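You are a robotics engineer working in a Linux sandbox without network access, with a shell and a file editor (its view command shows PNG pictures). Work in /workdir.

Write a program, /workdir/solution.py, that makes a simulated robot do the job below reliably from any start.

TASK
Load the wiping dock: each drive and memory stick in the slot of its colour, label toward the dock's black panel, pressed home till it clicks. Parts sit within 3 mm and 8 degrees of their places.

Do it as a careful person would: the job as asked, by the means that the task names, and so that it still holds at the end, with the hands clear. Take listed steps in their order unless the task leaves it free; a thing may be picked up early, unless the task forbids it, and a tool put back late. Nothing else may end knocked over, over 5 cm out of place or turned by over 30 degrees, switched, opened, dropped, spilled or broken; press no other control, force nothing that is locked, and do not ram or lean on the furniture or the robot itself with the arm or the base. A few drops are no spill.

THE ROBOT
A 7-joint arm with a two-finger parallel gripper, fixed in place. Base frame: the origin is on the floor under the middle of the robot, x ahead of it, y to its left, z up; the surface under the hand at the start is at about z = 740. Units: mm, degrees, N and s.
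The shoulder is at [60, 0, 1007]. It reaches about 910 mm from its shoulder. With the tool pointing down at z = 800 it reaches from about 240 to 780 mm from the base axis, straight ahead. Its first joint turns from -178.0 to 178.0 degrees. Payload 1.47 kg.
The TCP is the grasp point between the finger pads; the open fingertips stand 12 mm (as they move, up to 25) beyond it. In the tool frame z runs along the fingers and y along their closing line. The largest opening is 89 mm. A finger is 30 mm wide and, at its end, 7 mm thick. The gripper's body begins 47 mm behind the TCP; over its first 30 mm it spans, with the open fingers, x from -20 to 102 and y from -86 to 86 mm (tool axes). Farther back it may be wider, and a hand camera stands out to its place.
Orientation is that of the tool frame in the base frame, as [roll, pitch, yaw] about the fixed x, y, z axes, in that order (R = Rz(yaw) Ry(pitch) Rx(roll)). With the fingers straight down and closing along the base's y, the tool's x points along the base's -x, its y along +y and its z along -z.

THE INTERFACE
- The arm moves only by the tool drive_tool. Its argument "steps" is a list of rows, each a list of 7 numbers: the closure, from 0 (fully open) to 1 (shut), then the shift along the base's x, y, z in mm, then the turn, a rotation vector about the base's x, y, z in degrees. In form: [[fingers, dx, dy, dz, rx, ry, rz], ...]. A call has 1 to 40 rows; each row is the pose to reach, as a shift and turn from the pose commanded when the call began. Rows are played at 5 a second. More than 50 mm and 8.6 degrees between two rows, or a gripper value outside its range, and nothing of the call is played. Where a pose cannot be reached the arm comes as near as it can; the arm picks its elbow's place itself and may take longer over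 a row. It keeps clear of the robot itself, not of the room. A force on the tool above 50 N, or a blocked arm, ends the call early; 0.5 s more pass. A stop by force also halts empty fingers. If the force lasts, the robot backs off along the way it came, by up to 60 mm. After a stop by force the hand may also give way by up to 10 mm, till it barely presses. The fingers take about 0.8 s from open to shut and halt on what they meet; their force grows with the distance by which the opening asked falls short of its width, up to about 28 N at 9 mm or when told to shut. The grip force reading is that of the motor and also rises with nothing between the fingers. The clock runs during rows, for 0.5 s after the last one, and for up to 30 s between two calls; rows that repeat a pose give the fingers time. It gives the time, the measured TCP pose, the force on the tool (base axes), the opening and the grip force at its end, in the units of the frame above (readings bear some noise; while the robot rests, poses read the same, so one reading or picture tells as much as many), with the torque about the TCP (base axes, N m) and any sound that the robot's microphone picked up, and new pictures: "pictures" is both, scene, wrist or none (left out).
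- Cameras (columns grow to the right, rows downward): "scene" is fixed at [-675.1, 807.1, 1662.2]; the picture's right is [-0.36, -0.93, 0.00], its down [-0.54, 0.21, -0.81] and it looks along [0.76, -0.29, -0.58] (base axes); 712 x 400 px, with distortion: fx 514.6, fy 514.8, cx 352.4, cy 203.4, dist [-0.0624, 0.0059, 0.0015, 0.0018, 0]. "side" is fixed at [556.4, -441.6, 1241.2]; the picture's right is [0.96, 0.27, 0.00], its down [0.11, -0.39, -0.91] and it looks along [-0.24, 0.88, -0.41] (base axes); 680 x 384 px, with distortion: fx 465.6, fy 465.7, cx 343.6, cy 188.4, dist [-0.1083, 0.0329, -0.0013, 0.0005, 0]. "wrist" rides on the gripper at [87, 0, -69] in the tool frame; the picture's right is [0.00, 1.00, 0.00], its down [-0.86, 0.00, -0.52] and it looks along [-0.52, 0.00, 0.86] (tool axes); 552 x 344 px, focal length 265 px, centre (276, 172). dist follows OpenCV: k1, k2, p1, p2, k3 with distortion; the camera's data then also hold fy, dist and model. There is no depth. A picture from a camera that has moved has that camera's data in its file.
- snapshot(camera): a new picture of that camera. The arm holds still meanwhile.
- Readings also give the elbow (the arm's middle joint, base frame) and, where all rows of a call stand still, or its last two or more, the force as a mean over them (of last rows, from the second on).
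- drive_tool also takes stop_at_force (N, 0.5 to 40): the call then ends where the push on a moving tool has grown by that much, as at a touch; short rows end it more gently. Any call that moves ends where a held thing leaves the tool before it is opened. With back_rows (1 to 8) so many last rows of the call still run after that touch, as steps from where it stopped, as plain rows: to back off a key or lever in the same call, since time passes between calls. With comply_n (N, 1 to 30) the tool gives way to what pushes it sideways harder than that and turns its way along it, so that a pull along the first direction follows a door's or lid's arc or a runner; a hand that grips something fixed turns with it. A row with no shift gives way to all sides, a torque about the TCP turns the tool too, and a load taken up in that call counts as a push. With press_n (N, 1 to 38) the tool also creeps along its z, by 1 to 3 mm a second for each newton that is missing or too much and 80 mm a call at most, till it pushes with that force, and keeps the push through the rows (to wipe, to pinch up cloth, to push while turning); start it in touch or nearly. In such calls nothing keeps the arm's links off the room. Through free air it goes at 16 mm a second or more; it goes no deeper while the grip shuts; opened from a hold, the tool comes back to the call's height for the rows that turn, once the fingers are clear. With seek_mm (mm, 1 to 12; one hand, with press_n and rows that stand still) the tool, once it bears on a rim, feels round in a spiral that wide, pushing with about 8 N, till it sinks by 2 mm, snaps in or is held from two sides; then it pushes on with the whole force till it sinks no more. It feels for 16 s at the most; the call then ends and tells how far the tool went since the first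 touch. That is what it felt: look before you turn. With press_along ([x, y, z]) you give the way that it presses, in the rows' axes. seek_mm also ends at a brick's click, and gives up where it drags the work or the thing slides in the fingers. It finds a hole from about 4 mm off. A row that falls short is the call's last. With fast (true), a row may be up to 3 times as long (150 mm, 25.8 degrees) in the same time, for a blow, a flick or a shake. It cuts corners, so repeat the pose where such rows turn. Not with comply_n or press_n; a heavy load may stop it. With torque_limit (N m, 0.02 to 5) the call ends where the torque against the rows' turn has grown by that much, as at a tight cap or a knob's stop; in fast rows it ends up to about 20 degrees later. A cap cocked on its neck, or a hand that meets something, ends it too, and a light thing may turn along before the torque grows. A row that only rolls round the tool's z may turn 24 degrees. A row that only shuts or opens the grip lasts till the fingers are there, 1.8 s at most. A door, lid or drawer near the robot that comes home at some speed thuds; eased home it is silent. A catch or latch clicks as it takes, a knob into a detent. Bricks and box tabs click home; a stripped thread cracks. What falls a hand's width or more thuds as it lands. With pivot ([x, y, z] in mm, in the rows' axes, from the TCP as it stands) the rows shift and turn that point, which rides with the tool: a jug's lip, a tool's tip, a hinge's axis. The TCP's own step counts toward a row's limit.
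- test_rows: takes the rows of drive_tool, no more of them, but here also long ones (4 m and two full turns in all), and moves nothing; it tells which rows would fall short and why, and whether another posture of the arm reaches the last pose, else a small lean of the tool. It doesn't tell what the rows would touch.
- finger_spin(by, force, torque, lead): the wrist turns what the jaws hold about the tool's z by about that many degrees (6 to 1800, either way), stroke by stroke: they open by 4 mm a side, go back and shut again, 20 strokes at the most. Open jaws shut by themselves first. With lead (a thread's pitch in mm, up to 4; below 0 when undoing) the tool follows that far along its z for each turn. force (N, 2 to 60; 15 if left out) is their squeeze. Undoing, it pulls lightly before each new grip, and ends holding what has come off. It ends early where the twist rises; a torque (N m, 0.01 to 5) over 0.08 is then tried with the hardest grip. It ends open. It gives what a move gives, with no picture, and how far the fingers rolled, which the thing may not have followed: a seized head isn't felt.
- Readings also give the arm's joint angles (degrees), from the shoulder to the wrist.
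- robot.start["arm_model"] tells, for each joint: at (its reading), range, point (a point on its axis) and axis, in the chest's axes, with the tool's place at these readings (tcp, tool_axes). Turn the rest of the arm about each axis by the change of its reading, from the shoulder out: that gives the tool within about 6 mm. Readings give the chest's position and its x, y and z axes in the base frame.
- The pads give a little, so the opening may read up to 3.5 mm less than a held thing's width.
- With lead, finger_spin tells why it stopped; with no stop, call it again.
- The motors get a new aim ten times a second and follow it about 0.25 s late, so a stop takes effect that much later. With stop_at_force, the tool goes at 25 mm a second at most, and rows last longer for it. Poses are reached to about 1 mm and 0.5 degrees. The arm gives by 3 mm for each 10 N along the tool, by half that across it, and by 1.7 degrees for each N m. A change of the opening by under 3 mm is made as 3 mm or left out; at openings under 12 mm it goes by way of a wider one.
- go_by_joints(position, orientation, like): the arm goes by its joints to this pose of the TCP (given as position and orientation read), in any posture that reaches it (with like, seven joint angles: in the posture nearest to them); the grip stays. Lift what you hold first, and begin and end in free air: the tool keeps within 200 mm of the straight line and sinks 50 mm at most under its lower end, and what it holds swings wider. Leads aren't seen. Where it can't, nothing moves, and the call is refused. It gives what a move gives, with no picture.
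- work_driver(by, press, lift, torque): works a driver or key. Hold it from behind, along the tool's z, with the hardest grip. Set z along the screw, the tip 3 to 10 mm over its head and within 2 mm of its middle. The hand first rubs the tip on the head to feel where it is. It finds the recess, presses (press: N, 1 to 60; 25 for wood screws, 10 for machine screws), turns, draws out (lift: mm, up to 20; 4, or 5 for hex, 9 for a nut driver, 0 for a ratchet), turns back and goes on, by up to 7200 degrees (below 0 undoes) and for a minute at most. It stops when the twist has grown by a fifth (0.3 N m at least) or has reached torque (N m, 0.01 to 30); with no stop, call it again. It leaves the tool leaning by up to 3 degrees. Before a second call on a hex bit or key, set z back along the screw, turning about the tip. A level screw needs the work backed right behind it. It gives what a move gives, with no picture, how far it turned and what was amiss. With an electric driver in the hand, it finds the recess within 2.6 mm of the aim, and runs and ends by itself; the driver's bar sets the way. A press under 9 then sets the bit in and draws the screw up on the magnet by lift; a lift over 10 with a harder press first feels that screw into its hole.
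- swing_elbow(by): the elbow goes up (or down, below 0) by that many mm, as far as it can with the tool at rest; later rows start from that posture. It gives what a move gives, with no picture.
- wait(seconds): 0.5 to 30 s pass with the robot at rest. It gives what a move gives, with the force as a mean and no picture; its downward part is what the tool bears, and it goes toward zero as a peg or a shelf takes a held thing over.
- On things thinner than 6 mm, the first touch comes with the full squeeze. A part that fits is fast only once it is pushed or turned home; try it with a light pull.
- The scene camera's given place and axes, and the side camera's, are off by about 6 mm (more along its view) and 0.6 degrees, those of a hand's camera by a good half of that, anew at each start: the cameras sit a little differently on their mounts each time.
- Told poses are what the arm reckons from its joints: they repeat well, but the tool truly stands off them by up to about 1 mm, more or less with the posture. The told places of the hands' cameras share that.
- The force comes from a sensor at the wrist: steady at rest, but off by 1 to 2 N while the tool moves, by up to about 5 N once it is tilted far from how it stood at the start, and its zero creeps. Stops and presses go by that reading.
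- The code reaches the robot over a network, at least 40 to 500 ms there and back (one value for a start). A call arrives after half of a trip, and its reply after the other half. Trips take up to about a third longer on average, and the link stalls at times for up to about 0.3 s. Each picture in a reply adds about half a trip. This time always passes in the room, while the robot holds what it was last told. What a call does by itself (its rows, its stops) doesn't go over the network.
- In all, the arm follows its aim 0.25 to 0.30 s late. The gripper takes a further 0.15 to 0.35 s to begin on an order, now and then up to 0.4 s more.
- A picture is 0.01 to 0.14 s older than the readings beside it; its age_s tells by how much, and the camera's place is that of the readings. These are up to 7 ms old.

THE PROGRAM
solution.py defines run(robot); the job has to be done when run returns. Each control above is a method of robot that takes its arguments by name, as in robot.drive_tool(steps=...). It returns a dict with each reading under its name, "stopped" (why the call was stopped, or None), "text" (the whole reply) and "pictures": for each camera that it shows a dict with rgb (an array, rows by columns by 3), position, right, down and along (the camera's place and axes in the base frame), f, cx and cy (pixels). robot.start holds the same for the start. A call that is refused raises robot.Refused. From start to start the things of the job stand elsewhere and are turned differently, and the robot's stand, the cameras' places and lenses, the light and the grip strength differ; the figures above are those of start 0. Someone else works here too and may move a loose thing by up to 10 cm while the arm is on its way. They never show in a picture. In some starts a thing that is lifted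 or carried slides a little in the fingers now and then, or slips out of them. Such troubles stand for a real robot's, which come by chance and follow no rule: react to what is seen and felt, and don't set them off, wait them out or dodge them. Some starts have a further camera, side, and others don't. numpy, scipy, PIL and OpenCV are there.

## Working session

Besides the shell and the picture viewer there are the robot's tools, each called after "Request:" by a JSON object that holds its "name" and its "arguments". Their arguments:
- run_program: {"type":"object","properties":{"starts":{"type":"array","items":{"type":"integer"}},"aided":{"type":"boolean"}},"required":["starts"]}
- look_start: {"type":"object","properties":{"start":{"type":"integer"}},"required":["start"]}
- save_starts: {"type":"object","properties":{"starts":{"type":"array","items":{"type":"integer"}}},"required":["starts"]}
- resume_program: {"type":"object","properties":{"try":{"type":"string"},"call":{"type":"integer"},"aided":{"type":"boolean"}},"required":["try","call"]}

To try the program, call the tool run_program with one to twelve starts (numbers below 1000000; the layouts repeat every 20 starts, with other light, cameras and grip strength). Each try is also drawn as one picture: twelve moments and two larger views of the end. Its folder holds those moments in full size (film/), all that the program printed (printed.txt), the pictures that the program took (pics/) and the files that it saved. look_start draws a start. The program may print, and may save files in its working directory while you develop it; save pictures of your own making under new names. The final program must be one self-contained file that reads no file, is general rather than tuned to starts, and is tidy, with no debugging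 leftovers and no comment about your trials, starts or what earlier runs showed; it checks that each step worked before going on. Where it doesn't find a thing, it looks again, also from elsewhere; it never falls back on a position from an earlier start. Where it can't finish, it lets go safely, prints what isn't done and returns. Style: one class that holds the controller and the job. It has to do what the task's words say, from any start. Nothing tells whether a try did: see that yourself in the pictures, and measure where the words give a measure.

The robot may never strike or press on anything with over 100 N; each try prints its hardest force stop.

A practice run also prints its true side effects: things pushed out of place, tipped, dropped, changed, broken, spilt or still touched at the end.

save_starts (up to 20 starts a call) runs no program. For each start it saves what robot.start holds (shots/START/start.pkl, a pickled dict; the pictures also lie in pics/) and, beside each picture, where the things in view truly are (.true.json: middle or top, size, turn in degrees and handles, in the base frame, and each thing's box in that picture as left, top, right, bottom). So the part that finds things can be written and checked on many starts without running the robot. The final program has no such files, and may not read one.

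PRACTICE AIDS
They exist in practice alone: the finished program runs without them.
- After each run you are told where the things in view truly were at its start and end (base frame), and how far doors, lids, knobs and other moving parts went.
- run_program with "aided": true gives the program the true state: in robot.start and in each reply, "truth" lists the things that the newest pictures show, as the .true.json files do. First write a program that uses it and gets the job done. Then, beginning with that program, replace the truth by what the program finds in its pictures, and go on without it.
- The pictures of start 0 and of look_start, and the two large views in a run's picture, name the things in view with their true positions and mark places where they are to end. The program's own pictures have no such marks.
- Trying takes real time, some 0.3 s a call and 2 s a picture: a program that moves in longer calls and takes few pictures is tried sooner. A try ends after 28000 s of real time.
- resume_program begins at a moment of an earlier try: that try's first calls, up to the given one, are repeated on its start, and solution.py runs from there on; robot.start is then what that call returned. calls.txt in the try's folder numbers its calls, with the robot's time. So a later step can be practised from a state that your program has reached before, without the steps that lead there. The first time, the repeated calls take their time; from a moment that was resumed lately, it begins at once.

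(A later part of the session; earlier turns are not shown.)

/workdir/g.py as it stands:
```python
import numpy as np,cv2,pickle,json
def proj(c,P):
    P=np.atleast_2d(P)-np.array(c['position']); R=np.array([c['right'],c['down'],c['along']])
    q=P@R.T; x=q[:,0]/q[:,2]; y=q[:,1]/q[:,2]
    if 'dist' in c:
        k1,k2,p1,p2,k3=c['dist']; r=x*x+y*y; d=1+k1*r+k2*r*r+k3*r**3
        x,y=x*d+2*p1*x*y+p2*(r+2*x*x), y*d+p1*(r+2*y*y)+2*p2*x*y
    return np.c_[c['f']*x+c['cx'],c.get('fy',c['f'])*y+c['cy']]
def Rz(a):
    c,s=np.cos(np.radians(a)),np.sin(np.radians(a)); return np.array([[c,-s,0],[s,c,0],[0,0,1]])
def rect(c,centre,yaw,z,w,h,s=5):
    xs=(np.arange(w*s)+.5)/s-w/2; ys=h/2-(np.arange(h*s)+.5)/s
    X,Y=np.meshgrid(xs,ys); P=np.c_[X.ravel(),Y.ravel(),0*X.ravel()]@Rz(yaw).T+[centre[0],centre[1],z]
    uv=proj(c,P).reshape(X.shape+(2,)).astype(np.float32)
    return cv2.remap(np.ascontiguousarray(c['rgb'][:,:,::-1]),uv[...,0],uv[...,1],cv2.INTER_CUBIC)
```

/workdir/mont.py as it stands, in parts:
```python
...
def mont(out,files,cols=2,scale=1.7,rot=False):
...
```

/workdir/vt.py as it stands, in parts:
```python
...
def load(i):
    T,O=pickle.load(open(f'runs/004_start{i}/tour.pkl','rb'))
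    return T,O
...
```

```bash
cd /workdir && cat src/exp1.py && cat vt.py && cat mont.py && cat reach.py
```

```text
import pickle
SHOULDER=np.array([60.,0,1007])
def tool(h,t=0): return turn('z',h)@np.diag([1.,-1,-1])@turn('y',t)
def az(p): return np.degrees(np.arctan2(p[1],p[0]-60))
def heading(R): return np.degrees(np.arctan2(R[0,1],-R[1,1]))
LOG=open('log.txt','w')
def log(*a): print(*a,file=LOG,flush=True)
class J:
    def __init__(s,r):
        s.r=r; s.g=0; s.note(r.start); s.mount=np.zeros(6); s.white=None; s.saved=[]
    def note(s,o):
        s.o=o; s.p=np.array(o['position']); s.R=Rotation.from_euler('xyz',o['orientation'],degrees=True).as_matrix(); return o
    def drive(s,rows,**kw):
        o=s.note(s.r.drive_tool(steps=[[s.g,*map(float,r)] for r in rows],**kw))
        ex=[l for l in o['text'].split('\n') if l.split(':')[0] not in ('t','position','orientation','wrist_force','torque','opening','gripper_force','joint angles','elbow','chest position','chest axes',"joints allow a turn about the tool's z of")]
        log(o['t'],o['position'],o['orientation'],'F',o['wrist_force'],'T',o['torque'],'op',o['opening'],o['gripper_force'],o['stopped'],ex,[k for k in o if k in('sound','sounds')])
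        return o
    def move(s,p,R=None,**kw):
        R=s.R if R is None else R; p=np.array(p,float)
        h0=heading(s.R); q=az(s.p)-s.o['joint angles'][6]; h0=q+wrap(h0-q); h1=az(p)+wrap(heading(R)-az(p))
        L0=turn('z',-h0)@s.R; rv=Rotation.from_matrix(turn('z',-h1)@R@L0.T).as_rotvec(degrees=True)
        n=int(max(1,np.ceil(np.linalg.norm(p-s.p)/40),np.ceil(np.hypot(h1-h0,np.linalg.norm(rv))/8)))
        rows=[[*((p-s.p)*k/n),*Rotation.from_matrix(turn('z',h0+(h1-h0)*k/n)@Rotation.from_rotvec(rv*k/n,degrees=True).as_matrix()@L0@s.R.T).as_rotvec(degrees=True)] for k in range(1,n+1)]
        return s.drive(rows+[rows[-1]]*(0 if 'stop_at_force' in kw else 1),**kw)
    def look(s,tag):
        o=s.r.snapshot(camera='wrist'); s.saved.append((tag,o,s.o))
        return make_view(o['pictures']['wrist'],s.mount,s.white)
    def grip(s,g):
        s.g=g; return s.drive([[0]*6]*2)
def run(robot):
    j=J(robot); T=robot.start['truth']
    j.move([*j.p[:2],1100])
    for g in (0,.2,.4,.5,.6,.7,.8,.9,1):
        j.grip(g); j.look('fingers')
    log(j.saved[-1][1].keys())
    j.grip(0)
    dock=np.array([*T[0]['centre'][:2],802,T[0]['yaw']]); a=az(dock); V=[]
    j.move([*dock[:2],1100],tool(a,25)); V.append(j.look('c'))
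    j.white=dock_white(V,dock); V=[]
    for q in (110,35,-35,-110):
        j.move([*dock[:2],970]-30*level(a),tool(a+q)); V.append(j.look('c'))
    for sd in (-1,1):
        j.move([*dock[:2],1060]-30*level(a)+sd*150*level(a+90),tool(a,25)); V.append(j.look('c'))
    f=fit_dock(V,dock,j.mount,True,(8,5,3,2)); log(f); j.mount=f.mount; dock=f.pose
    for c,k,tilt,sink in (('purple',6,0,2),('green',3,15,8),('blue',2,15,15)):
        kind,slot=SLOTS[c]; t=T[k]; pose=np.array([*t['centre'][:2],740+kind.stand,t['yaw']])
        flip=0 if abs(wrap(pose[3]-az(pose)))<90 else 180
        log('=====',c)
        j.move([*j.p[:2],1040]); j.grip(1-(kind.thick+30)/89)
        j.move([*pose[:2],1040],tool(pose[3]+flip,tilt)); j.move(pose[:3]+60*UP); v=j.look('hover')
        r=refine_standing([v],c,pose,3); log(r,r.pose-pose); pose=r.pose
        j.move(pose[:3]+30*UP,tool(pose[3]+flip,tilt)); j.move(pose[:3]-sink*UP,stop_at_force=8); j.look('around')
        j.grip(1); j.grip(1); j.look('gripped')
        j.move(j.p+30*UP,stop_at_force=20); j.move([*j.p[:2],1040]); j.look('lifted'); robot.snapshot(camera='side')
        top=placed([*slot,kind.height+10],dock); R=tool(dock[3]+flip,tilt)
        j.move([*top[:2],1040],R); j.move(top-sink*UP); v=j.look('over')
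        f=fit_dock([v],dock,j.mount); log(f.pose-dock,f.support)
        top=placed([*slot,kind.height+5],f.pose)
        j.move(top-sink*UP,R); j.move(top-sink*UP,R); j.look('over2')
        z0=802+kind.height-sink; log('bottom at dock top when z=',z0)
        for i in range(60):
            st=2 if abs(j.o['wrist_force'][2]-(0 if i==0 else f0))<2 or i==0 else 1
            if i==0: f0=j.o['wrist_force'][2]
            o=j.drive([[0,0,-st,0,0,0]])
            if abs(o['wrist_force'][2]-f0)>30: break
        j.look('in')
        j.drive([[0,0,8,0,0,0]]);j.drive([[0,0,2,0,0,0]]);j.drive([[0,0,1,0,0,0]])
        j.grip(1-(kind.thick+24)/89); j.grip(j.g); j.move(j.p+60*UP); j.look('after')
    pickle.dump(j.saved,open('saved.pkl','wb'))
import sys,pickle,time; sys.path.insert(0,'src')
from vision import *
np.set_printoptions(linewidth=200,suppress=True,precision=2)
TC=['red','blue','green','orange','yellow','purple','pink','teal']
def fingers(v,o):
    R=Rotation.from_euler('xyz',o['orientation'],degrees=True).as_matrix(); h=o['opening']/2
    for s in (-1,1):
        P=np.array([[x,s*y,z] for x in(-17,17) for y,z in((h-2,16),(h+11,16),(h-2,-47),(h+35,-47))])@R.T+o['position']
        cv2.fillConvexPoly(v.clear,cv2.convexHull(project(v,P).round().astype(np.int32)),0)
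    return v
def load(i):
    T,O=pickle.load(open(f'runs/004_start{i}/tour.pkl','rb'))
    return T,O
if __name__=='__main__':
  out={}
  for i in (0,1,2,3,4,5,9,13,16,17):
    T,O=load(i); tp=np.array([*T[0]['centre'][:2],802,T[0]['yaw']])
    V=[fingers(make_view(o['pictures']['wrist']),o) for o in O]
    t=time.time(); S=[search_dock(v,802.) for v in V[:3]]; t1=time.time()-t
    k=np.argmax([s[1] for s in S]); pose=S[k][0]
    print(i,'search',[(round(s[1],2),round(np.linalg.norm(s[0][:2]-tp[:2]))) for s in S],pose-tp,round(t1,1))
    w=dock_white([V[k]],pose); V=[fingers(make_view(o['pictures']['wrist'],white=w),o) for o in O]
    f=fit_dock([V[k]],pose,np.zeros(6)); t=time.time(); g=fit_dock(V[:8],f.pose,np.zeros(6),True,(8,5,3,2))
    print('   ',f.pose-tp,f.support,g.pose-tp,g.mount,g.support,round(time.time()-t,1))
    out[i]=(dock_white(V[3:8],g.pose),g)
  pickle.dump(out,open('cal2.pkl','wb'))
import sys,cv2,numpy as np
def mont(out,files,cols=2,scale=1.7,rot=False):
    ims=[]
    for f in files:
        im=cv2.imread(f) if isinstance(f,str) else f
        if rot: im=im[::-1,::-1]
        im=cv2.resize(im,None,fx=scale,fy=scale,interpolation=cv2.INTER_CUBIC)
        if isinstance(f,str): cv2.putText(im,f.split('/')[-1],(5,20),0,0.6,(0,255,255),2)
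        ims.append(im)
    h=max(i.shape[0] for i in ims); w=max(i.shape[1] for i in ims)
    ims=[cv2.copyMakeBorder(i,0,h-i.shape[0],0,w-i.shape[1],0) for i in ims]
    while len(ims)%cols: ims.append(np.zeros_like(ims[0]))
    cv2.imwrite(out,np.vstack([np.hstack(ims[k:k+cols]) for k in range(0,len(ims),cols)]))
if __name__=='__main__':
    mont(sys.argv[1],sys.argv[5:],int(sys.argv[2]),float(sys.argv[3]),sys.argv[4]=='r')
from g import *
from scipy.spatial.transform import Rotation as Rot
def tool(h,t):
    c,s=np.cos(np.radians(h)),np.sin(np.radians(h))
    return np.array([[c,s,0],[s,-c,0],[0,0,-1]]).T@Rot.from_euler('y',t,degrees=True).as_matrix()
def ext(p,R):
    d=np.array(p)-247*R[:,2]-[60,0,1007]; dz=d@R[:,2]; dp=np.linalg.norm(d-dz*R[:,2])
    return np.hypot(dz,dp-76)
def truth(i):
    seen={}
    for c in ['scene','side','wrist']:
        for t in json.load(open(f'shots/{i}/pics/000_{c}.true.json'))['things']:
            seen[(t['name'],tuple(t['centre']))]=t
    return list(seen.values())
if __name__=='__main__':
  print(tool(0,20))
  for i in range(20):
    T=truth(i); out=[]
    for t in T:
        z={'desktop drive':1010,'laptop drive':970,'memory stick':940}.get(t['name'])
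        if not z: continue
        x,y,_=t['centre']; az=np.degrees(np.arctan2(y,x-60)); h=t['yaw']
        if np.cos(np.radians(h-az))<0: h+=180
        need=[tl for tl in range(0,60,5) if ext((x,y,z),tool(h,tl))<635]
        out.append(f"{t['name'][0]}{np.hypot(x-60,y):.0f}/{(h-az+180)%360-180:.0f}/{need[0] if need else None}")
    d=T[0]
    for (sx,sy,z) in [(-98,30,1050),(-98,-30,1050),(7,30,980),(7,-30,980),(129,30,930),(129,-30,930)]:
        p=Rz(d['yaw'])@[sx,sy,0]+[d['centre'][0],d['centre'][1],z]
        out.append('%.0f'%max(ext(p,tool(d['yaw']+k,25 if sx<100 else 0)) for k in (0,180)))
    print(i,*out)
```

```bash
cd /workdir && cat runs/005_start0/log.txt | cut -c1-260 | sed -n 1,200p | awk 'NR>16' | head -130
```

```text
35.2 [320.8, 442.2, 970.8] [179.9, 0.0, -50.6] F [0.0, -0.2, 0.3] T [0.03, 0.0, 0.0] op 88.8 0.1 None [] []
39.4 [449.8, 366.0, 1059.9] [179.9, -25.1, 59.5] F [0.0, 0.0, 0.1] T [-0.01, 0.03, 0.01] op 88.8 0.1 None [] []
42.2 [191.4, 518.5, 1059.3] [-179.6, -24.9, 59.2] F [-0.3, 0.1, 0.0] T [-0.01, -0.01, -0.02] op 88.8 0.0 None [] []
namespace(pose=array([335.35127387, 469.80522571, 801.584326  , 131.57290493]), mount=array([ 2.38481448, -5.31371495,  0.0484735 ,  0.19970085,  0.034789  ,
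        0.05813917]), support=1827)
===== purple
44.2 [191.9, 518.6, 1040.7] [-179.6, -24.9, 59.2] F [0.1, 0.0, 0.3] T [-0.01, 0.05, 0.01] op 88.8 0.0 None [] []
46.1 [191.9, 518.5, 1040.8] [-179.6, -24.9, 59.2] F [0.1, 0.0, 0.2] T [-0.02, 0.04, 0.02] op 38.0 0.2 None ['mean force: [0.08, -0.02, 0.25]'] []
49.3 [460.5, 218.6, 1040.2] [180.0, -0.1, 29.0] F [-0.2, 0.0, 0.1] T [0.0, -0.03, 0.0] op 38.0 0.0 None [] []
51.2 [459.6, 218.8, 873.5] [180.0, -0.1, 29.0] F [-0.2, 0.0, 0.2] T [0.0, -0.04, -0.01] op 38.0 0.1 None [] []
namespace(pose=array([461.02586931, 220.39434294, 814.        ,  31.30474425]), share=np.float64(1.0), fill=np.float64(0.7453416223111361), quality=np.float64(0.7453416223111361)) [1.02586931 1.39434294 0.         2.30474425]
52.5 [460.9, 221.0, 843.8] [179.7, 0.1, 31.5] F [0.0, -0.1, 0.4] T [0.02, 0.01, 0.0] op 38.0 0.0 None [] []
54.5 [461.2, 219.8, 812.3] [179.7, 0.1, 31.5] F [0.0, 0.1, 0.3] T [-0.01, 0.01, -0.01] op 38.0 0.1 None [] []
56.4 [461.3, 219.8, 812.5] [179.7, 0.1, 31.5] F [0.0, 0.0, 0.4] T [0.01, 0.0, 0.0] op 9.2 27.6 None ['mean force: [0.03, 0.04, 0.36]'] []
57.5 [461.3, 219.8, 812.5] [179.7, 0.1, 31.5] F [0.0, 0.0, 0.4] T [0.0, 0.0, 0.0] op 9.2 28.0 None ['mean force: [0.02, 0.04, 0.41]'] []
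59.6 [461.4, 220.0, 841.8] [179.7, 0.1, 31.5] F [-0.1, -0.2, 0.1] T [0.04, -0.01, 0.0] op 9.2 27.6 None [] []
61.5 [460.7, 220.5, 1040.6] [179.7, 0.1, 31.5] F [-0.1, -0.1, 0.1] T [0.01, -0.02, 0.0] op 9.2 28.1 None [] []
65.4 [229.0, 544.8, 1039.1] [-179.8, -0.1, 131.4] F [0.0, -0.3, -0.1] T [0.05, 0.0, -0.01] op 8.7 28.1 None [] []
67.3 [228.6, 544.6, 865.9] [-179.8, -0.1, 131.3] F [-0.1, 0.0, 0.0] T [0.01, -0.02, 0.0] op 8.7 27.8 None [] []
[-0.12157404  0.28728486  0.         -0.03001839] 88
68.8 [228.8, 545.5, 861.3] [-179.9, -0.1, 131.8] F [-0.1, -0.1, 0.3] T [0.01, -0.02, 0.0] op 8.7 27.8 None [] []
69.9 [228.6, 545.3, 860.0] [-179.9, -0.1, 131.8] F [-0.1, -0.1, 0.2] T [0.03, -0.02, 0.0] op 8.7 28.2 None [] []
bottom at dock top when z= 856.0
71.0 [228.7, 545.2, 857.9] [-179.8, -0.1, 131.8] F [-0.1, -0.1, 0.1] T [0.02, -0.01, 0.0] op 8.7 27.8 None [] []
71.8 [228.8, 545.5, 856.8] [-179.9, -0.1, 131.8] F [-0.1, 0.1, 0.2] T [-0.01, -0.02, 0.0] op 8.7 28.1 None [] []
72.7 [228.1, 545.1, 854.6] [-179.7, -0.1, 131.9] F [-1.0, -0.9, 1.4] T [0.0, 0.05, 0.0] op 8.7 27.9 None [] []
73.6 [228.1, 545.1, 854.1] [-179.8, -0.1, 131.8] F [-1.0, -1.3, 3.3] T [-0.04, 0.04, 0.01] op 8.7 27.6 None [] []
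74.5 [228.1, 545.3, 853.8] [-179.8, -0.1, 131.8] F [-0.9, -1.7, 4.2] T [-0.05, 0.06, 0.0] op 8.7 27.8 None [] []
75.3 [228.2, 545.3, 852.9] [-179.8, -0.1, 131.8] F [-1.1, -2.3, 5.1] T [-0.06, 0.06, 0.0] op 8.7 28.4 None [] []
76.2 [228.2, 545.3, 852.7] [-179.8, -0.1, 131.8] F [-1.1, -2.5, 5.5] T [-0.06, 0.07, 0.0] op 8.7 28.4 None [] []
77.1 [228.4, 545.2, 850.6] [-179.7, -0.1, 131.8] F [-1.1, -2.0, 5.5] T [-0.04, 0.08, 0.0] op 8.7 27.9 None [] []
78.0 [228.4, 545.2, 850.2] [-179.8, -0.1, 131.8] F [-1.2, -2.7, 6.1] T [-0.1, 0.07, 0.0] op 8.7 28.4 None [] []
78.9 [228.4, 545.1, 850.1] [-179.8, -0.1, 131.8] F [-1.5, -3.3, 7.4] T [-0.13, 0.07, 0.0] op 8.7 28.5 None [] []
79.7 [228.4, 545.2, 849.7] [-179.7, 0.0, 131.8] F [-1.7, -4.1, 8.9] T [-0.17, 0.08, 0.0] op 8.7 27.5 None [] []
80.6 [228.4, 545.2, 849.7] [-179.7, 0.0, 131.8] F [-1.7, -4.3, 9.4] T [-0.19, 0.09, 0.0] op 8.7 28.2 None [] []
81.5 [228.5, 545.4, 849.4] [-179.7, 0.0, 131.8] F [-2.0, -5.2, 10.9] T [-0.22, 0.1, 0.0] op 8.7 27.3 None [] []
82.4 [228.5, 545.5, 849.1] [-179.7, 0.0, 131.8] F [-2.2, -5.6, 12.2] T [-0.28, 0.1, 0.0] op 8.7 28.0 None [] []
83.2 [228.5, 545.5, 849.0] [-179.7, 0.0, 131.8] F [-2.3, -6.0, 12.7] T [-0.27, 0.11, -0.01] op 8.7 28.2 None [] []
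84.1 [228.5, 545.3, 848.6] [-179.6, 0.0, 131.8] F [-2.5, -6.8, 14.3] T [-0.3, 0.13, -0.01] op 8.7 27.6 None [] []
85.0 [228.6, 545.4, 848.3] [-179.6, 0.0, 131.8] F [-2.6, -7.4, 15.6] T [-0.35, 0.14, 0.0] op 8.7 28.1 None [] []
85.8 [228.6, 545.2, 844.1] [-179.7, 0.0, 131.8] F [-2.3, -5.8, 11.4] T [-0.19, 0.06, 0.0] op 8.7 28.0 None ['heard: snap'] []
86.7 [228.6, 545.2, 844.1] [-179.7, 0.0, 131.8] F [-2.4, -6.6, 13.1] T [-0.21, 0.09, 0.0] op 8.7 27.4 None [] []
87.6 [228.6, 545.2, 844.1] [-179.7, 0.0, 131.8] F [-2.7, -7.3, 14.7] T [-0.24, 0.09, 0.0] op 8.7 28.1 None [] []
88.5 [228.6, 545.2, 844.1] [-179.7, 0.0, 131.8] F [-2.9, -8.3, 16.3] T [-0.28, 0.11, 0.0] op 8.7 27.6 None [] []
89.3 [228.6, 545.3, 844.1] [-179.7, 0.0, 131.8] F [-3.1, -9.1, 17.9] T [-0.33, 0.12, -0.01] op 8.7 27.8 None [] []
90.2 [228.7, 545.3, 844.1] [-179.7, 0.0, 131.8] F [-3.5, -9.9, 19.6] T [-0.38, 0.12, -0.01] op 8.7 27.9 None [] []
91.1 [228.7, 545.3, 844.1] [-179.7, 0.0, 131.8] F [-3.7, -10.7, 21.2] T [-0.42, 0.13, 0.0] op 8.7 27.8 None [] []
92.0 [228.7, 545.4, 844.1] [-179.6, 0.0, 131.8] F [-4.0, -11.6, 22.8] T [-0.47, 0.16, -0.01] op 8.7 27.8 None [] []
92.8 [228.7, 545.4, 844.1] [-179.6, 0.0, 131.8] F [-4.1, -12.5, 24.3] T [-0.49, 0.18, 0.0] op 8.7 28.3 None [] []
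93.8 [228.8, 545.5, 844.1] [-179.6, 0.0, 131.8] F [-4.4, -13.2, 26.0] T [-0.53, 0.19, -0.01] op 8.7 28.4 None [] []
94.7 [228.8, 545.5, 844.1] [-179.6, 0.0, 131.8] F [-4.7, -14.2, 27.6] T [-0.56, 0.2, -0.01] op 8.7 28.5 None [] []
95.5 [228.8, 545.6, 844.1] [-179.6, 0.0, 131.8] F [-4.9, -14.9, 29.1] T [-0.59, 0.21, -0.01] op 8.7 28.4 None [] []
96.4 [228.8, 545.5, 844.0] [-179.7, 0.0, 131.8] F [-4.5, -14.0, 30.3] T [-0.57, 0.21, -0.01] op 9.2 27.6 None [] []
97.5 [228.7, 545.4, 844.0] [-179.8, -0.1, 131.8] F [-2.4, -7.5, 17.4] T [-0.26, 0.12, 0.0] op 8.7 27.7 None [] []
98.4 [228.6, 545.4, 844.0] [-179.8, -0.1, 131.8] F [-2.4, -7.4, 14.6] T [-0.23, 0.12, 0.0] op 8.7 28.1 None [] []
99.3 [228.6, 545.4, 844.1] [-179.7, -0.1, 131.8] F [-2.3, -6.7, 13.1] T [-0.2, 0.08, 0.0] op 8.7 27.4 None [] []
101.2 [228.7, 546.2, 844.4] [-179.8, -0.1, 131.8] F [0.0, -0.1, 0.3] T [0.03, 0.01, 0.0] op 32.0 0.1 None ['mean force: [-0.08, -0.45, 0.66]'] []
102.2 [228.7, 546.2, 844.4] [-179.9, -0.1, 131.8] F [0.1, -0.3, 0.4] T [0.04, 0.02, 0.0] op 32.0 0.0 None ['mean force: [0.07, -0.2, 0.35]'] []
103.5 [228.5, 545.4, 897.6] [-179.9, -0.1, 131.8] F [0.0, -0.2, 0.3] T [0.04, 0.0, 0.01] op 32.0 0.1 None [] []
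===== green
105.6 [228.7, 544.9, 1040.1] [179.7, 0.2, 131.4] F [0.0, -0.1, 0.2] T [0.02, -0.01, 0.01] op 32.0 0.0 None [] []
107.0 [228.7, 544.9, 1040.0] [179.8, 0.2, 131.4] F [0.0, -0.1, 0.2] T [0.02, -0.01, 0.01] op 40.0 0.1 None ['mean force: [-0.04, -0.13, 0.26]'] []
110.5 [545.8, 249.8, 1039.7] [-180.0, -15.3, 29.1] F [-0.2, -0.3, 0.4] T [0.04, 0.0, 0.01] op 40.0 0.2 None [] []
112.2 [546.0, 250.1, 910.0] [-180.0, -15.3, 29.1] F [0.0, -0.1, 0.2] T [0.03, 0.02, 0.02] op 40.0 0.0 None [] []
namespace(pose=array([ 546.71346293,  251.32622377,  850.        , -150.85803899]), share=np.float64(0.9390243902439024), fill=np.float64(0.8695652173913044), quality=np.float64(0.8165429480381761)) [0.71346293 1.32622377 0.         0.14196101]
113.5 [546.5, 251.4, 880.0] [-179.9, -14.8, 29.1] F [0.0, -0.1, 0.3] T [0.01, 0.02, 0.01] op 40.0 0.1 None [] []
115.8 [546.6, 251.4, 841.8] [-179.9, -14.8, 29.1] F [-0.1, -0.1, 0.4] T [0.02, 0.01, 0.01] op 40.0 0.0 None [] []
117.6 [546.7, 251.3, 841.9] [-180.0, -14.8, 29.1] F [0.2, -0.5, 0.4] T [-0.02, -0.01, 0.01] op 9.7 28.0 None ['mean force: [0.0, -0.32, 0.36]'] []
118.7 [546.7, 251.3, 841.9] [-180.0, -14.8, 29.1] F [0.2, -0.6, 0.3] T [0.01, 0.0, 0.01] op 9.7 27.7 None ['mean force: [0.13, -0.55, 0.35]'] []
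120.8 [547.0, 251.4, 872.1] [-179.9, -14.8, 29.1] F [0.0, -0.2, -0.7] T [0.03, 0.02, 0.01] op 9.7 28.3 None [] []
122.7 [546.2, 251.1, 1040.3] [-179.9, -14.8, 29.1] F [0.1, -0.2, -0.7] T [0.03, 0.04, 0.01] op 9.7 27.6 None [] []
126.0 [308.9, 455.6, 1039.4] [179.7, -15.1, -48.1] F [0.1, -0.2, -0.8] T [0.04, 0.02, 0.01] op 9.7 27.6 None [] []
127.6 [308.3, 454.7, 903.7] [180.0, -14.9, -48.2] F [0.0, -0.3, -0.6] T [0.06, 0.01, 0.02] op 9.7 27.7 None [] []
[ 0.0162672  -0.40747629  0.         -0.0507864 ] 232
129.2 [308.1, 455.9, 900.9] [179.9, -15.2, -48.6] F [-1.0, -1.4, 3.6] T [-0.14, 0.02, 0.03] op 9.7 27.4 None [] []
130.2 [308.0, 456.0, 900.9] [179.9, -15.2, -48.5] F [-1.9, -1.0, 6.9] T [-0.21, 0.03, 0.0] op 9.7 28.0 None [] []
bottom at dock top when z= 894.0
131.4 [308.0, 456.3, 900.8] [179.9, -15.4, -48.5] F [-2.4, -1.5, 10.1] T [-0.34, -0.01, 0.01] op 9.7 27.9 None [] []
132.2 [307.7, 456.1, 900.8] [-179.8, -15.4, -48.5] F [-2.1, -1.0, 11.3] T [-0.3, -0.08, 0.02] op 9.7 27.3 None [] []
133.1 [307.7, 456.2, 900.7] [-179.8, -15.5, -48.5] F [-2.5, -1.4, 12.7] T [-0.38, -0.1, 0.02] op 9.7 27.8 None [] []
134.0 [307.5, 456.7, 900.5] [-179.8, -15.5, -48.5] F [-2.7, -1.4, 13.8] T [-0.41, -0.09, 0.03] op 9.7 28.1 None [] []
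134.9 [307.5, 457.3, 900.0] [-179.9, -15.4, -48.4] F [-3.8, -1.5, 15.3] T [-0.45, -0.01, 0.03] op 9.7 28.0 None [] []
135.8 [307.2, 457.5, 899.8] [-179.8, -15.4, -48.4] F [-3.8, -0.8, 15.2] T [-0.41, -0.07, -0.02] op 9.7 27.5 None [] []
136.6 [306.6, 457.9, 899.4] [-179.8, -15.1, -48.3] F [-4.6, -0.1, 16.3] T [-0.4, -0.01, -0.05] op 9.7 27.8 None [] []
137.5 [306.3, 458.5, 898.8] [-179.9, -15.1, -48.3] F [-4.7, -0.2, 16.2] T [-0.39, 0.0, -0.04] op 9.7 27.9 None [] []
138.4 [305.7, 459.3, 898.1] [-179.9, -15.1, -48.3] F [-5.2, 0.0, 17.0] T [-0.4, 0.02, -0.05] op 9.7 27.9 None [] []
139.3 [305.2, 459.6, 897.6] [-179.8, -15.0, -48.3] F [-6.2, 1.1, 17.9] T [-0.36, 0.04, -0.07] op 9.7 27.9 None [] []
140.1 [305.1, 459.9, 897.1] [-179.8, -14.9, -48.2] F [-6.5, 1.1, 18.7] T [-0.38, 0.08, -0.07] op 9.7 27.7 None [] []
141.0 [304.7, 460.4, 896.6] [-179.8, -14.9, -48.2] F [-6.5, 1.0, 18.5] T [-0.39, 0.07, -0.07] op 9.7 28.0 None [] []
141.9 [304.0, 460.9, 895.9] [-179.7, -14.7, -48.2] F [-7.4, 2.0, 19.9] T [-0.35, 0.1, -0.09] op 9.7 27.7 None [] []
142.8 [303.8, 461.2, 895.5] [-179.7, -14.7, -48.2] F [-8.1, 2.2, 20.3] T [-0.35, 0.13, -0.09] op 9.7 27.7 None [] []
143.6 [303.1, 462.2, 894.6] [-179.8, -14.7, -48.2] F [-8.6, 2.1, 20.9] T [-0.36, 0.15, -0.1] op 9.7 28.1 None [] []
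144.5 [302.7, 462.2, 894.1] [-179.7, -14.5, -48.1] F [-9.1, 3.0, 21.3] T [-0.3, 0.16, -0.11] op 9.7 27.6 None [] []
145.4 [302.6, 462.3, 893.9] [-179.7, -14.4, -48.1] F [-9.7, 3.2, 21.6] T [-0.28, 0.19, -0.11] op 9.7 28.3 None [] []
146.2 [302.0, 463.0, 893.3] [-179.7, -14.4, -48.1] F [-10.1, 3.5, 22.2] T [-0.32, 0.22, -0.13] op 9.7 27.5 None [] []
147.1 [301.3, 463.8, 892.5] [-179.7, -14.4, -48.1] F [-10.4, 3.7, 22.0] T [-0.33, 0.21, -0.13] op 9.7 27.9 None [] []
148.0 [300.8, 463.8, 892.0] [-179.6, -14.3, -48.1] F [-10.7, 4.7, 22.4] T [-0.24, 0.21, -0.12] op 9.7 27.6 None [] []
148.9 [300.3, 465.0, 890.6] [-179.7, -14.3, -48.0] F [-11.5, 5.0, 22.7] T [-0.3, 0.23, -0.15] op 9.7 27.8 None [] []
149.8 [300.0, 465.1, 890.0] [-179.6, -14.2, -48.0] F [-12.0, 5.5, 23.2] T [-0.28, 0.25, -0.16] op 9.7 27.8 None [] []
150.6 [299.7, 465.6, 889.4] [-179.7, -14.1, -48.0] F [-12.7, 5.8, 23.4] T [-0.28, 0.28, -0.17] op 9.7 28.0 None [] []
151.5 [299.4, 465.6, 889.0] [-179.6, -14.0, -48.0] F [-13.2, 6.8, 23.8] T [-0.21, 0.3, -0.16] op 9.7 28.7 None [] []
152.3 [298.9, 465.8, 888.4] [-179.6, -13.9, -47.9] F [-13.4, 7.2, 24.3] T [-0.22, 0.3, -0.18] op 9.7 28.1 None [] []
153.2 [298.6, 466.4, 887.6] [-179.6, -13.9, -47.9] F [-13.5, 7.5, 24.0] T [-0.23, 0.31, -0.18] op 9.7 28.3 None [] []
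154.1 [298.2, 467.3, 886.4] [-179.6, -13.9, -47.9] F [-14.4, 7.4, 24.2] T [-0.23, 0.35, -0.21] op 9.7 28.4 None [] []
154.9 [297.8, 467.2, 885.6] [-179.6, -13.7, -47.9] F [-15.0, 8.5, 24.5] T [-0.2, 0.37, -0.22] op 9.7 28.6 None [] []
155.8 [297.5, 467.6, 884.7] [-179.5, -13.7, -47.9] F [-15.0, 8.6, 24.1] T [-0.18, 0.35, -0.2] op 9.7 27.8 None [] []
156.7 [296.9, 467.8, 883.8] [-179.5, -13.7, -47.9] F [-15.1, 8.6, 24.1] T [-0.14, 0.34, -0.21] op 9.7 27.8 None [] []
157.6 [297.1, 468.3, 882.2] [-179.6, -13.6, -47.8] F [-16.2, 9.0, 24.2] T [-0.16, 0.41, -0.24] op 9.7 27.5 None [] []
158.5 [296.5, 468.6, 881.3] [-179.6, -13.6, -47.8] F [-16.1, 9.1, 23.8] T [-0.15, 0.39, -0.23] op 9.7 27.6 None [] []
159.4 [296.4, 468.7, 880.8] [-179.6, -13.6, -47.9] F [-15.9, 8.7, 24.5] T [-0.14, 0.41, -0.24] op 9.7 28.1 None [] []
160.3 [296.9, 468.5, 880.1] [-179.7, -13.5, -47.9] F [-16.6, 8.2, 25.6] T [-0.13, 0.48, -0.25] op 9.7 28.4 None [] []
161.2 [296.9, 468.6, 879.4] [-179.7, -13.6, -47.9] F [-16.2, 7.5, 26.3] T [-0.14, 0.46, -0.25] op 9.7 28.4 None [] []
162.1 [297.0, 468.5, 878.9] [-179.7, -13.6, -47.9] F [-16.2, 7.5, 26.3] T [-0.15, 0.46, -0.27] op 9.7 28.1 None [] []
162.9 [297.4, 467.8, 877.3] [-179.7, -13.5, -48.0] F [-16.0, 6.6, 26.7] T [-0.12, 0.5, -0.27] op 9.7 28.1 None [] []
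163.8 [297.2, 467.8, 876.9] [-179.6, -13.6, -48.0] F [-15.4, 6.8, 26.8] T [-0.14, 0.43, -0.27] op 9.7 27.6 None [] []
164.7 [297.6, 467.7, 876.1] [-179.6, -13.6, -48.0] F [-15.3, 6.4, 27.2] T [-0.16, 0.41, -0.27] op 9.7 27.9 None [] []
165.6 [297.7, 467.3, 875.3] [-179.6, -13.6, -48.0] F [-15.3, 6.3, 27.2] T [-0.17, 0.42, -0.29] op 9.7 27.2 None [] []
166.6 [297.7, 467.2, 874.6] [-179.6, -13.6, -48.1] F [-15.3, 6.1, 27.2] T [-0.17, 0.43, -0.29] op 9.7 27.8 None [] []
167.4 [298.0, 466.9, 873.5] [-179.6, -13.6, -48.1] F [-15.5, 6.0, 27.3] T [-0.18, 0.42, -0.29] op 9.7 27.7 None [] []
168.3 [298.5, 466.8, 872.5] [-179.6, -13.7, -48.1] F [-14.8, 5.2, 28.0] T [-0.19, 0.41, -0.29] op 9.7 27.8 None [] []
169.2 [298.5, 466.8, 871.5] [-179.7, -13.7, -48.1] F [-15.1, 4.1, 28.1] T [-0.24, 0.42, -0.31] op 9.7 27.8 None [] []
170.1 [299.0, 466.6, 870.7] [-179.8, -13.7, -48.1] F [-15.6, 3.2, 28.7] T [-0.24, 0.46, -0.31] op 9.7 27.6 None [] []
170.9 [299.1, 466.3, 870.0] [-179.7, -13.7, -48.2] F [-14.8, 2.7, 29.3] T [-0.24, 0.45, -0.29] op 9.7 28.2 None [] []
171.8 [299.7, 465.9, 867.9] [-179.8, -13.6, -48.2] F [-14.5, 2.3, 28.9] T [-0.19, 0.48, -0.28] op 9.7 28.4 None [] []
172.7 [299.7, 465.8, 867.5] [-179.7, -13.7, -48.2] F [-14.6, 2.9, 29.1] T [-0.22, 0.45, -0.29] op 9.7 28.1 None [] []
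173.7 [299.8, 465.3, 867.1] [-179.7, -13.8, -48.2] F [-13.8, 2.2, 29.6] T [-0.23, 0.41, -0.28] op 9.7 27.7 None [] []
174.5 [300.5, 464.8, 864.4] [-179.8, -13.8, -48.2] F [-13.6, 1.0, 28.9] T [-0.25, 0.47, -0.25] op 9.7 27.8 None [] []
175.4 [300.5, 464.7, 864.0] [-179.8, -13.9, -48.2] F [-13.3, 0.6, 30.1] T [-0.29, 0.45, -0.24] op 9.7 28.7 None [] []
176.3 [300.7, 464.4, 863.2] [-179.8, -13.9, -48.2] F [-13.2, 0.7, 30.0] T [-0.28, 0.41, -0.24] op 9.7 27.7 None [] []
177.2 [300.8, 464.3, 862.7] [-179.8, -13.9, -48.2] F [-13.4, 0.7, 30.0] T [-0.3, 0.39, -0.24] op 9.7 27.9 None [] []
```

```bash
cd /workdir && python -c "
import pickle,cv2,numpy as np
from mont import mont
S=pickle.load(open('runs/005_start0/saved.pkl','rb'))
print([(i,s[0]) for i,s in enumerate(S)])
ims=[np.ascontiguousarray(S[i][1]['pictures']['wrist']['rgb'][:,:,::-1]) for i in range(24,32)]
mont('pics/lap.png',ims,2,1.5)
"
```

```text
[(0, 'fingers'), (1, 'fingers'), (2, 'fingers'), (3, 'fingers'), (4, 'fingers'), (5, 'fingers'), (6, 'fingers'), (7, 'fingers'), (8, 'fingers'), (9, 'c'), (10, 'c'), (11, 'c'), (12, 'c'), (13, 'c'), (14, 'c'), (15, 'c'), (16, 'hover'), (17, 'around'), (18, 'gripped'), (19, 'lifted'), (20, 'over'), (21, 'over2'), (22, 'in'), (23, 'after'), (24, 'hover'), (25, 'around'), (26, 'gripped'), (27, 'lifted'), (28, 'over'), (29, 'over2'), (30, 'in'), (31, 'after'), (32, 'hover'), (33, 'around'), (34, 'gripped'), (35, 'lifted'), (36, 'over'), (37, 'over2'), (38, 'in'), (39, 'after')]
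```

View /workdir/pics/lap.png

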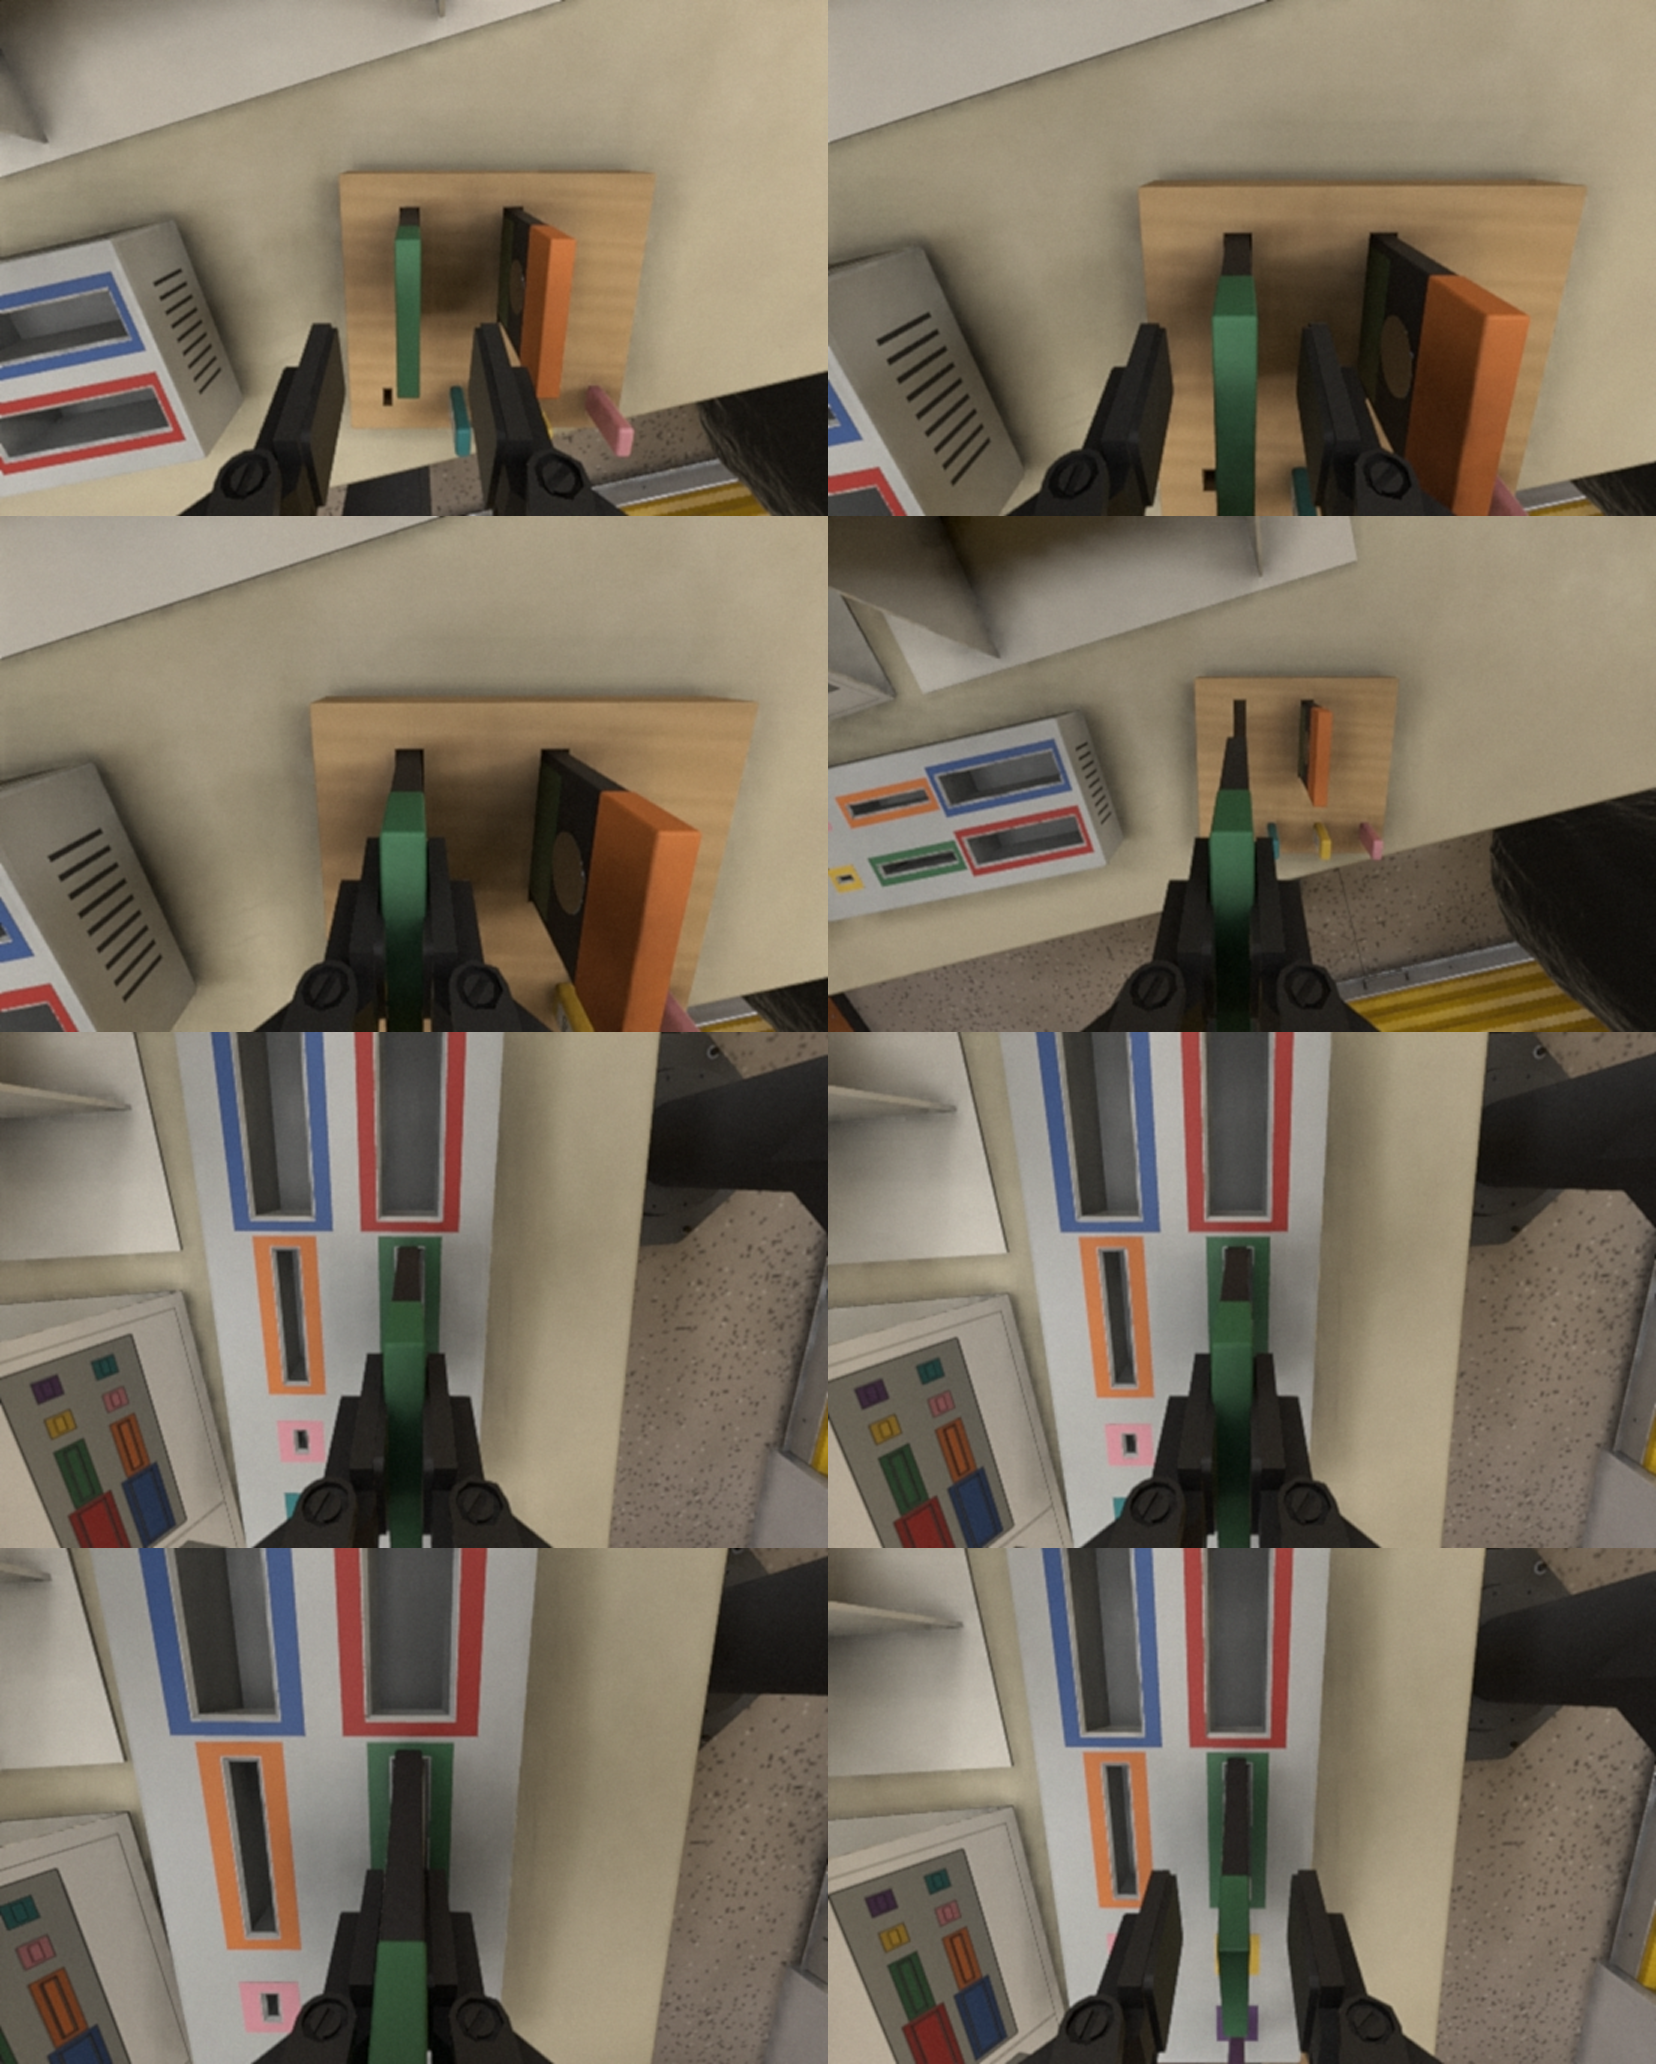

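```bash
cd /workdir && python -c "
import pickle,cv2,numpy as np
from mont import mont
S=pickle.load(open('runs/005_start0/saved.pkl','rb'))
im=lambda i:np.ascontiguousarray(S[i][1]['pictures']['wrist']['rgb'][:,:,::-1])
ims=[im(i)[100:300,150:330] for i in (26,27,28,29,30,31)]
mont('pics/lap.png',ims,3,3.5)
"; ls runs/005_start0 runs/005_start0/film runs/005_start0/pics | head -80
```

```text
runs/005_start0:
calls.txt
film
film.png
log.txt
pics
printed.txt
saved.pkl
solution.py

runs/005_start0/film:
00_0s.png
01_18s.png
02_39s.png
03_61s.png
04_78s.png
05_94s.png
06_112s.png
07_133s.png
08_156s.png
09_194s.png
10_229s.png
11_261s.png

runs/005_start0/pics:
000_scene.json
000_scene.png
000_side.json
000_side.png
000_wrist.json
000_wrist.png
003_wrist.json
003_wrist.png
005_wrist.json
005_wrist.png
008_wrist.json
008_wrist.png
010_wrist.json
010_wrist.png
012_wrist.json
012_wrist.png
014_wrist.json
014_wrist.png
017_wrist.json
017_wrist.png
019_wrist.json
019_wrist.png
021_wrist.json
021_wrist.png
025_wrist.json
025_wrist.png
028_wrist.json
028_wrist.png
030_wrist.json
030_wrist.png
033_wrist.json
033_wrist.png
035_wrist.json
035_wrist.png
038_wrist.json
038_wrist.png
040_wrist.json
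040_wrist.png
047_wrist.json
047_wrist.png
050_wrist.json
050_wrist.png
054_wrist.json
054_wrist.png
058_wrist.json
058_wrist.png
059_side.json
059_side.png
063_wrist.json
063_wrist.png
066_wrist.json
066_wrist.png
102_wrist.json
102_wrist.png
110_wrist.json
```

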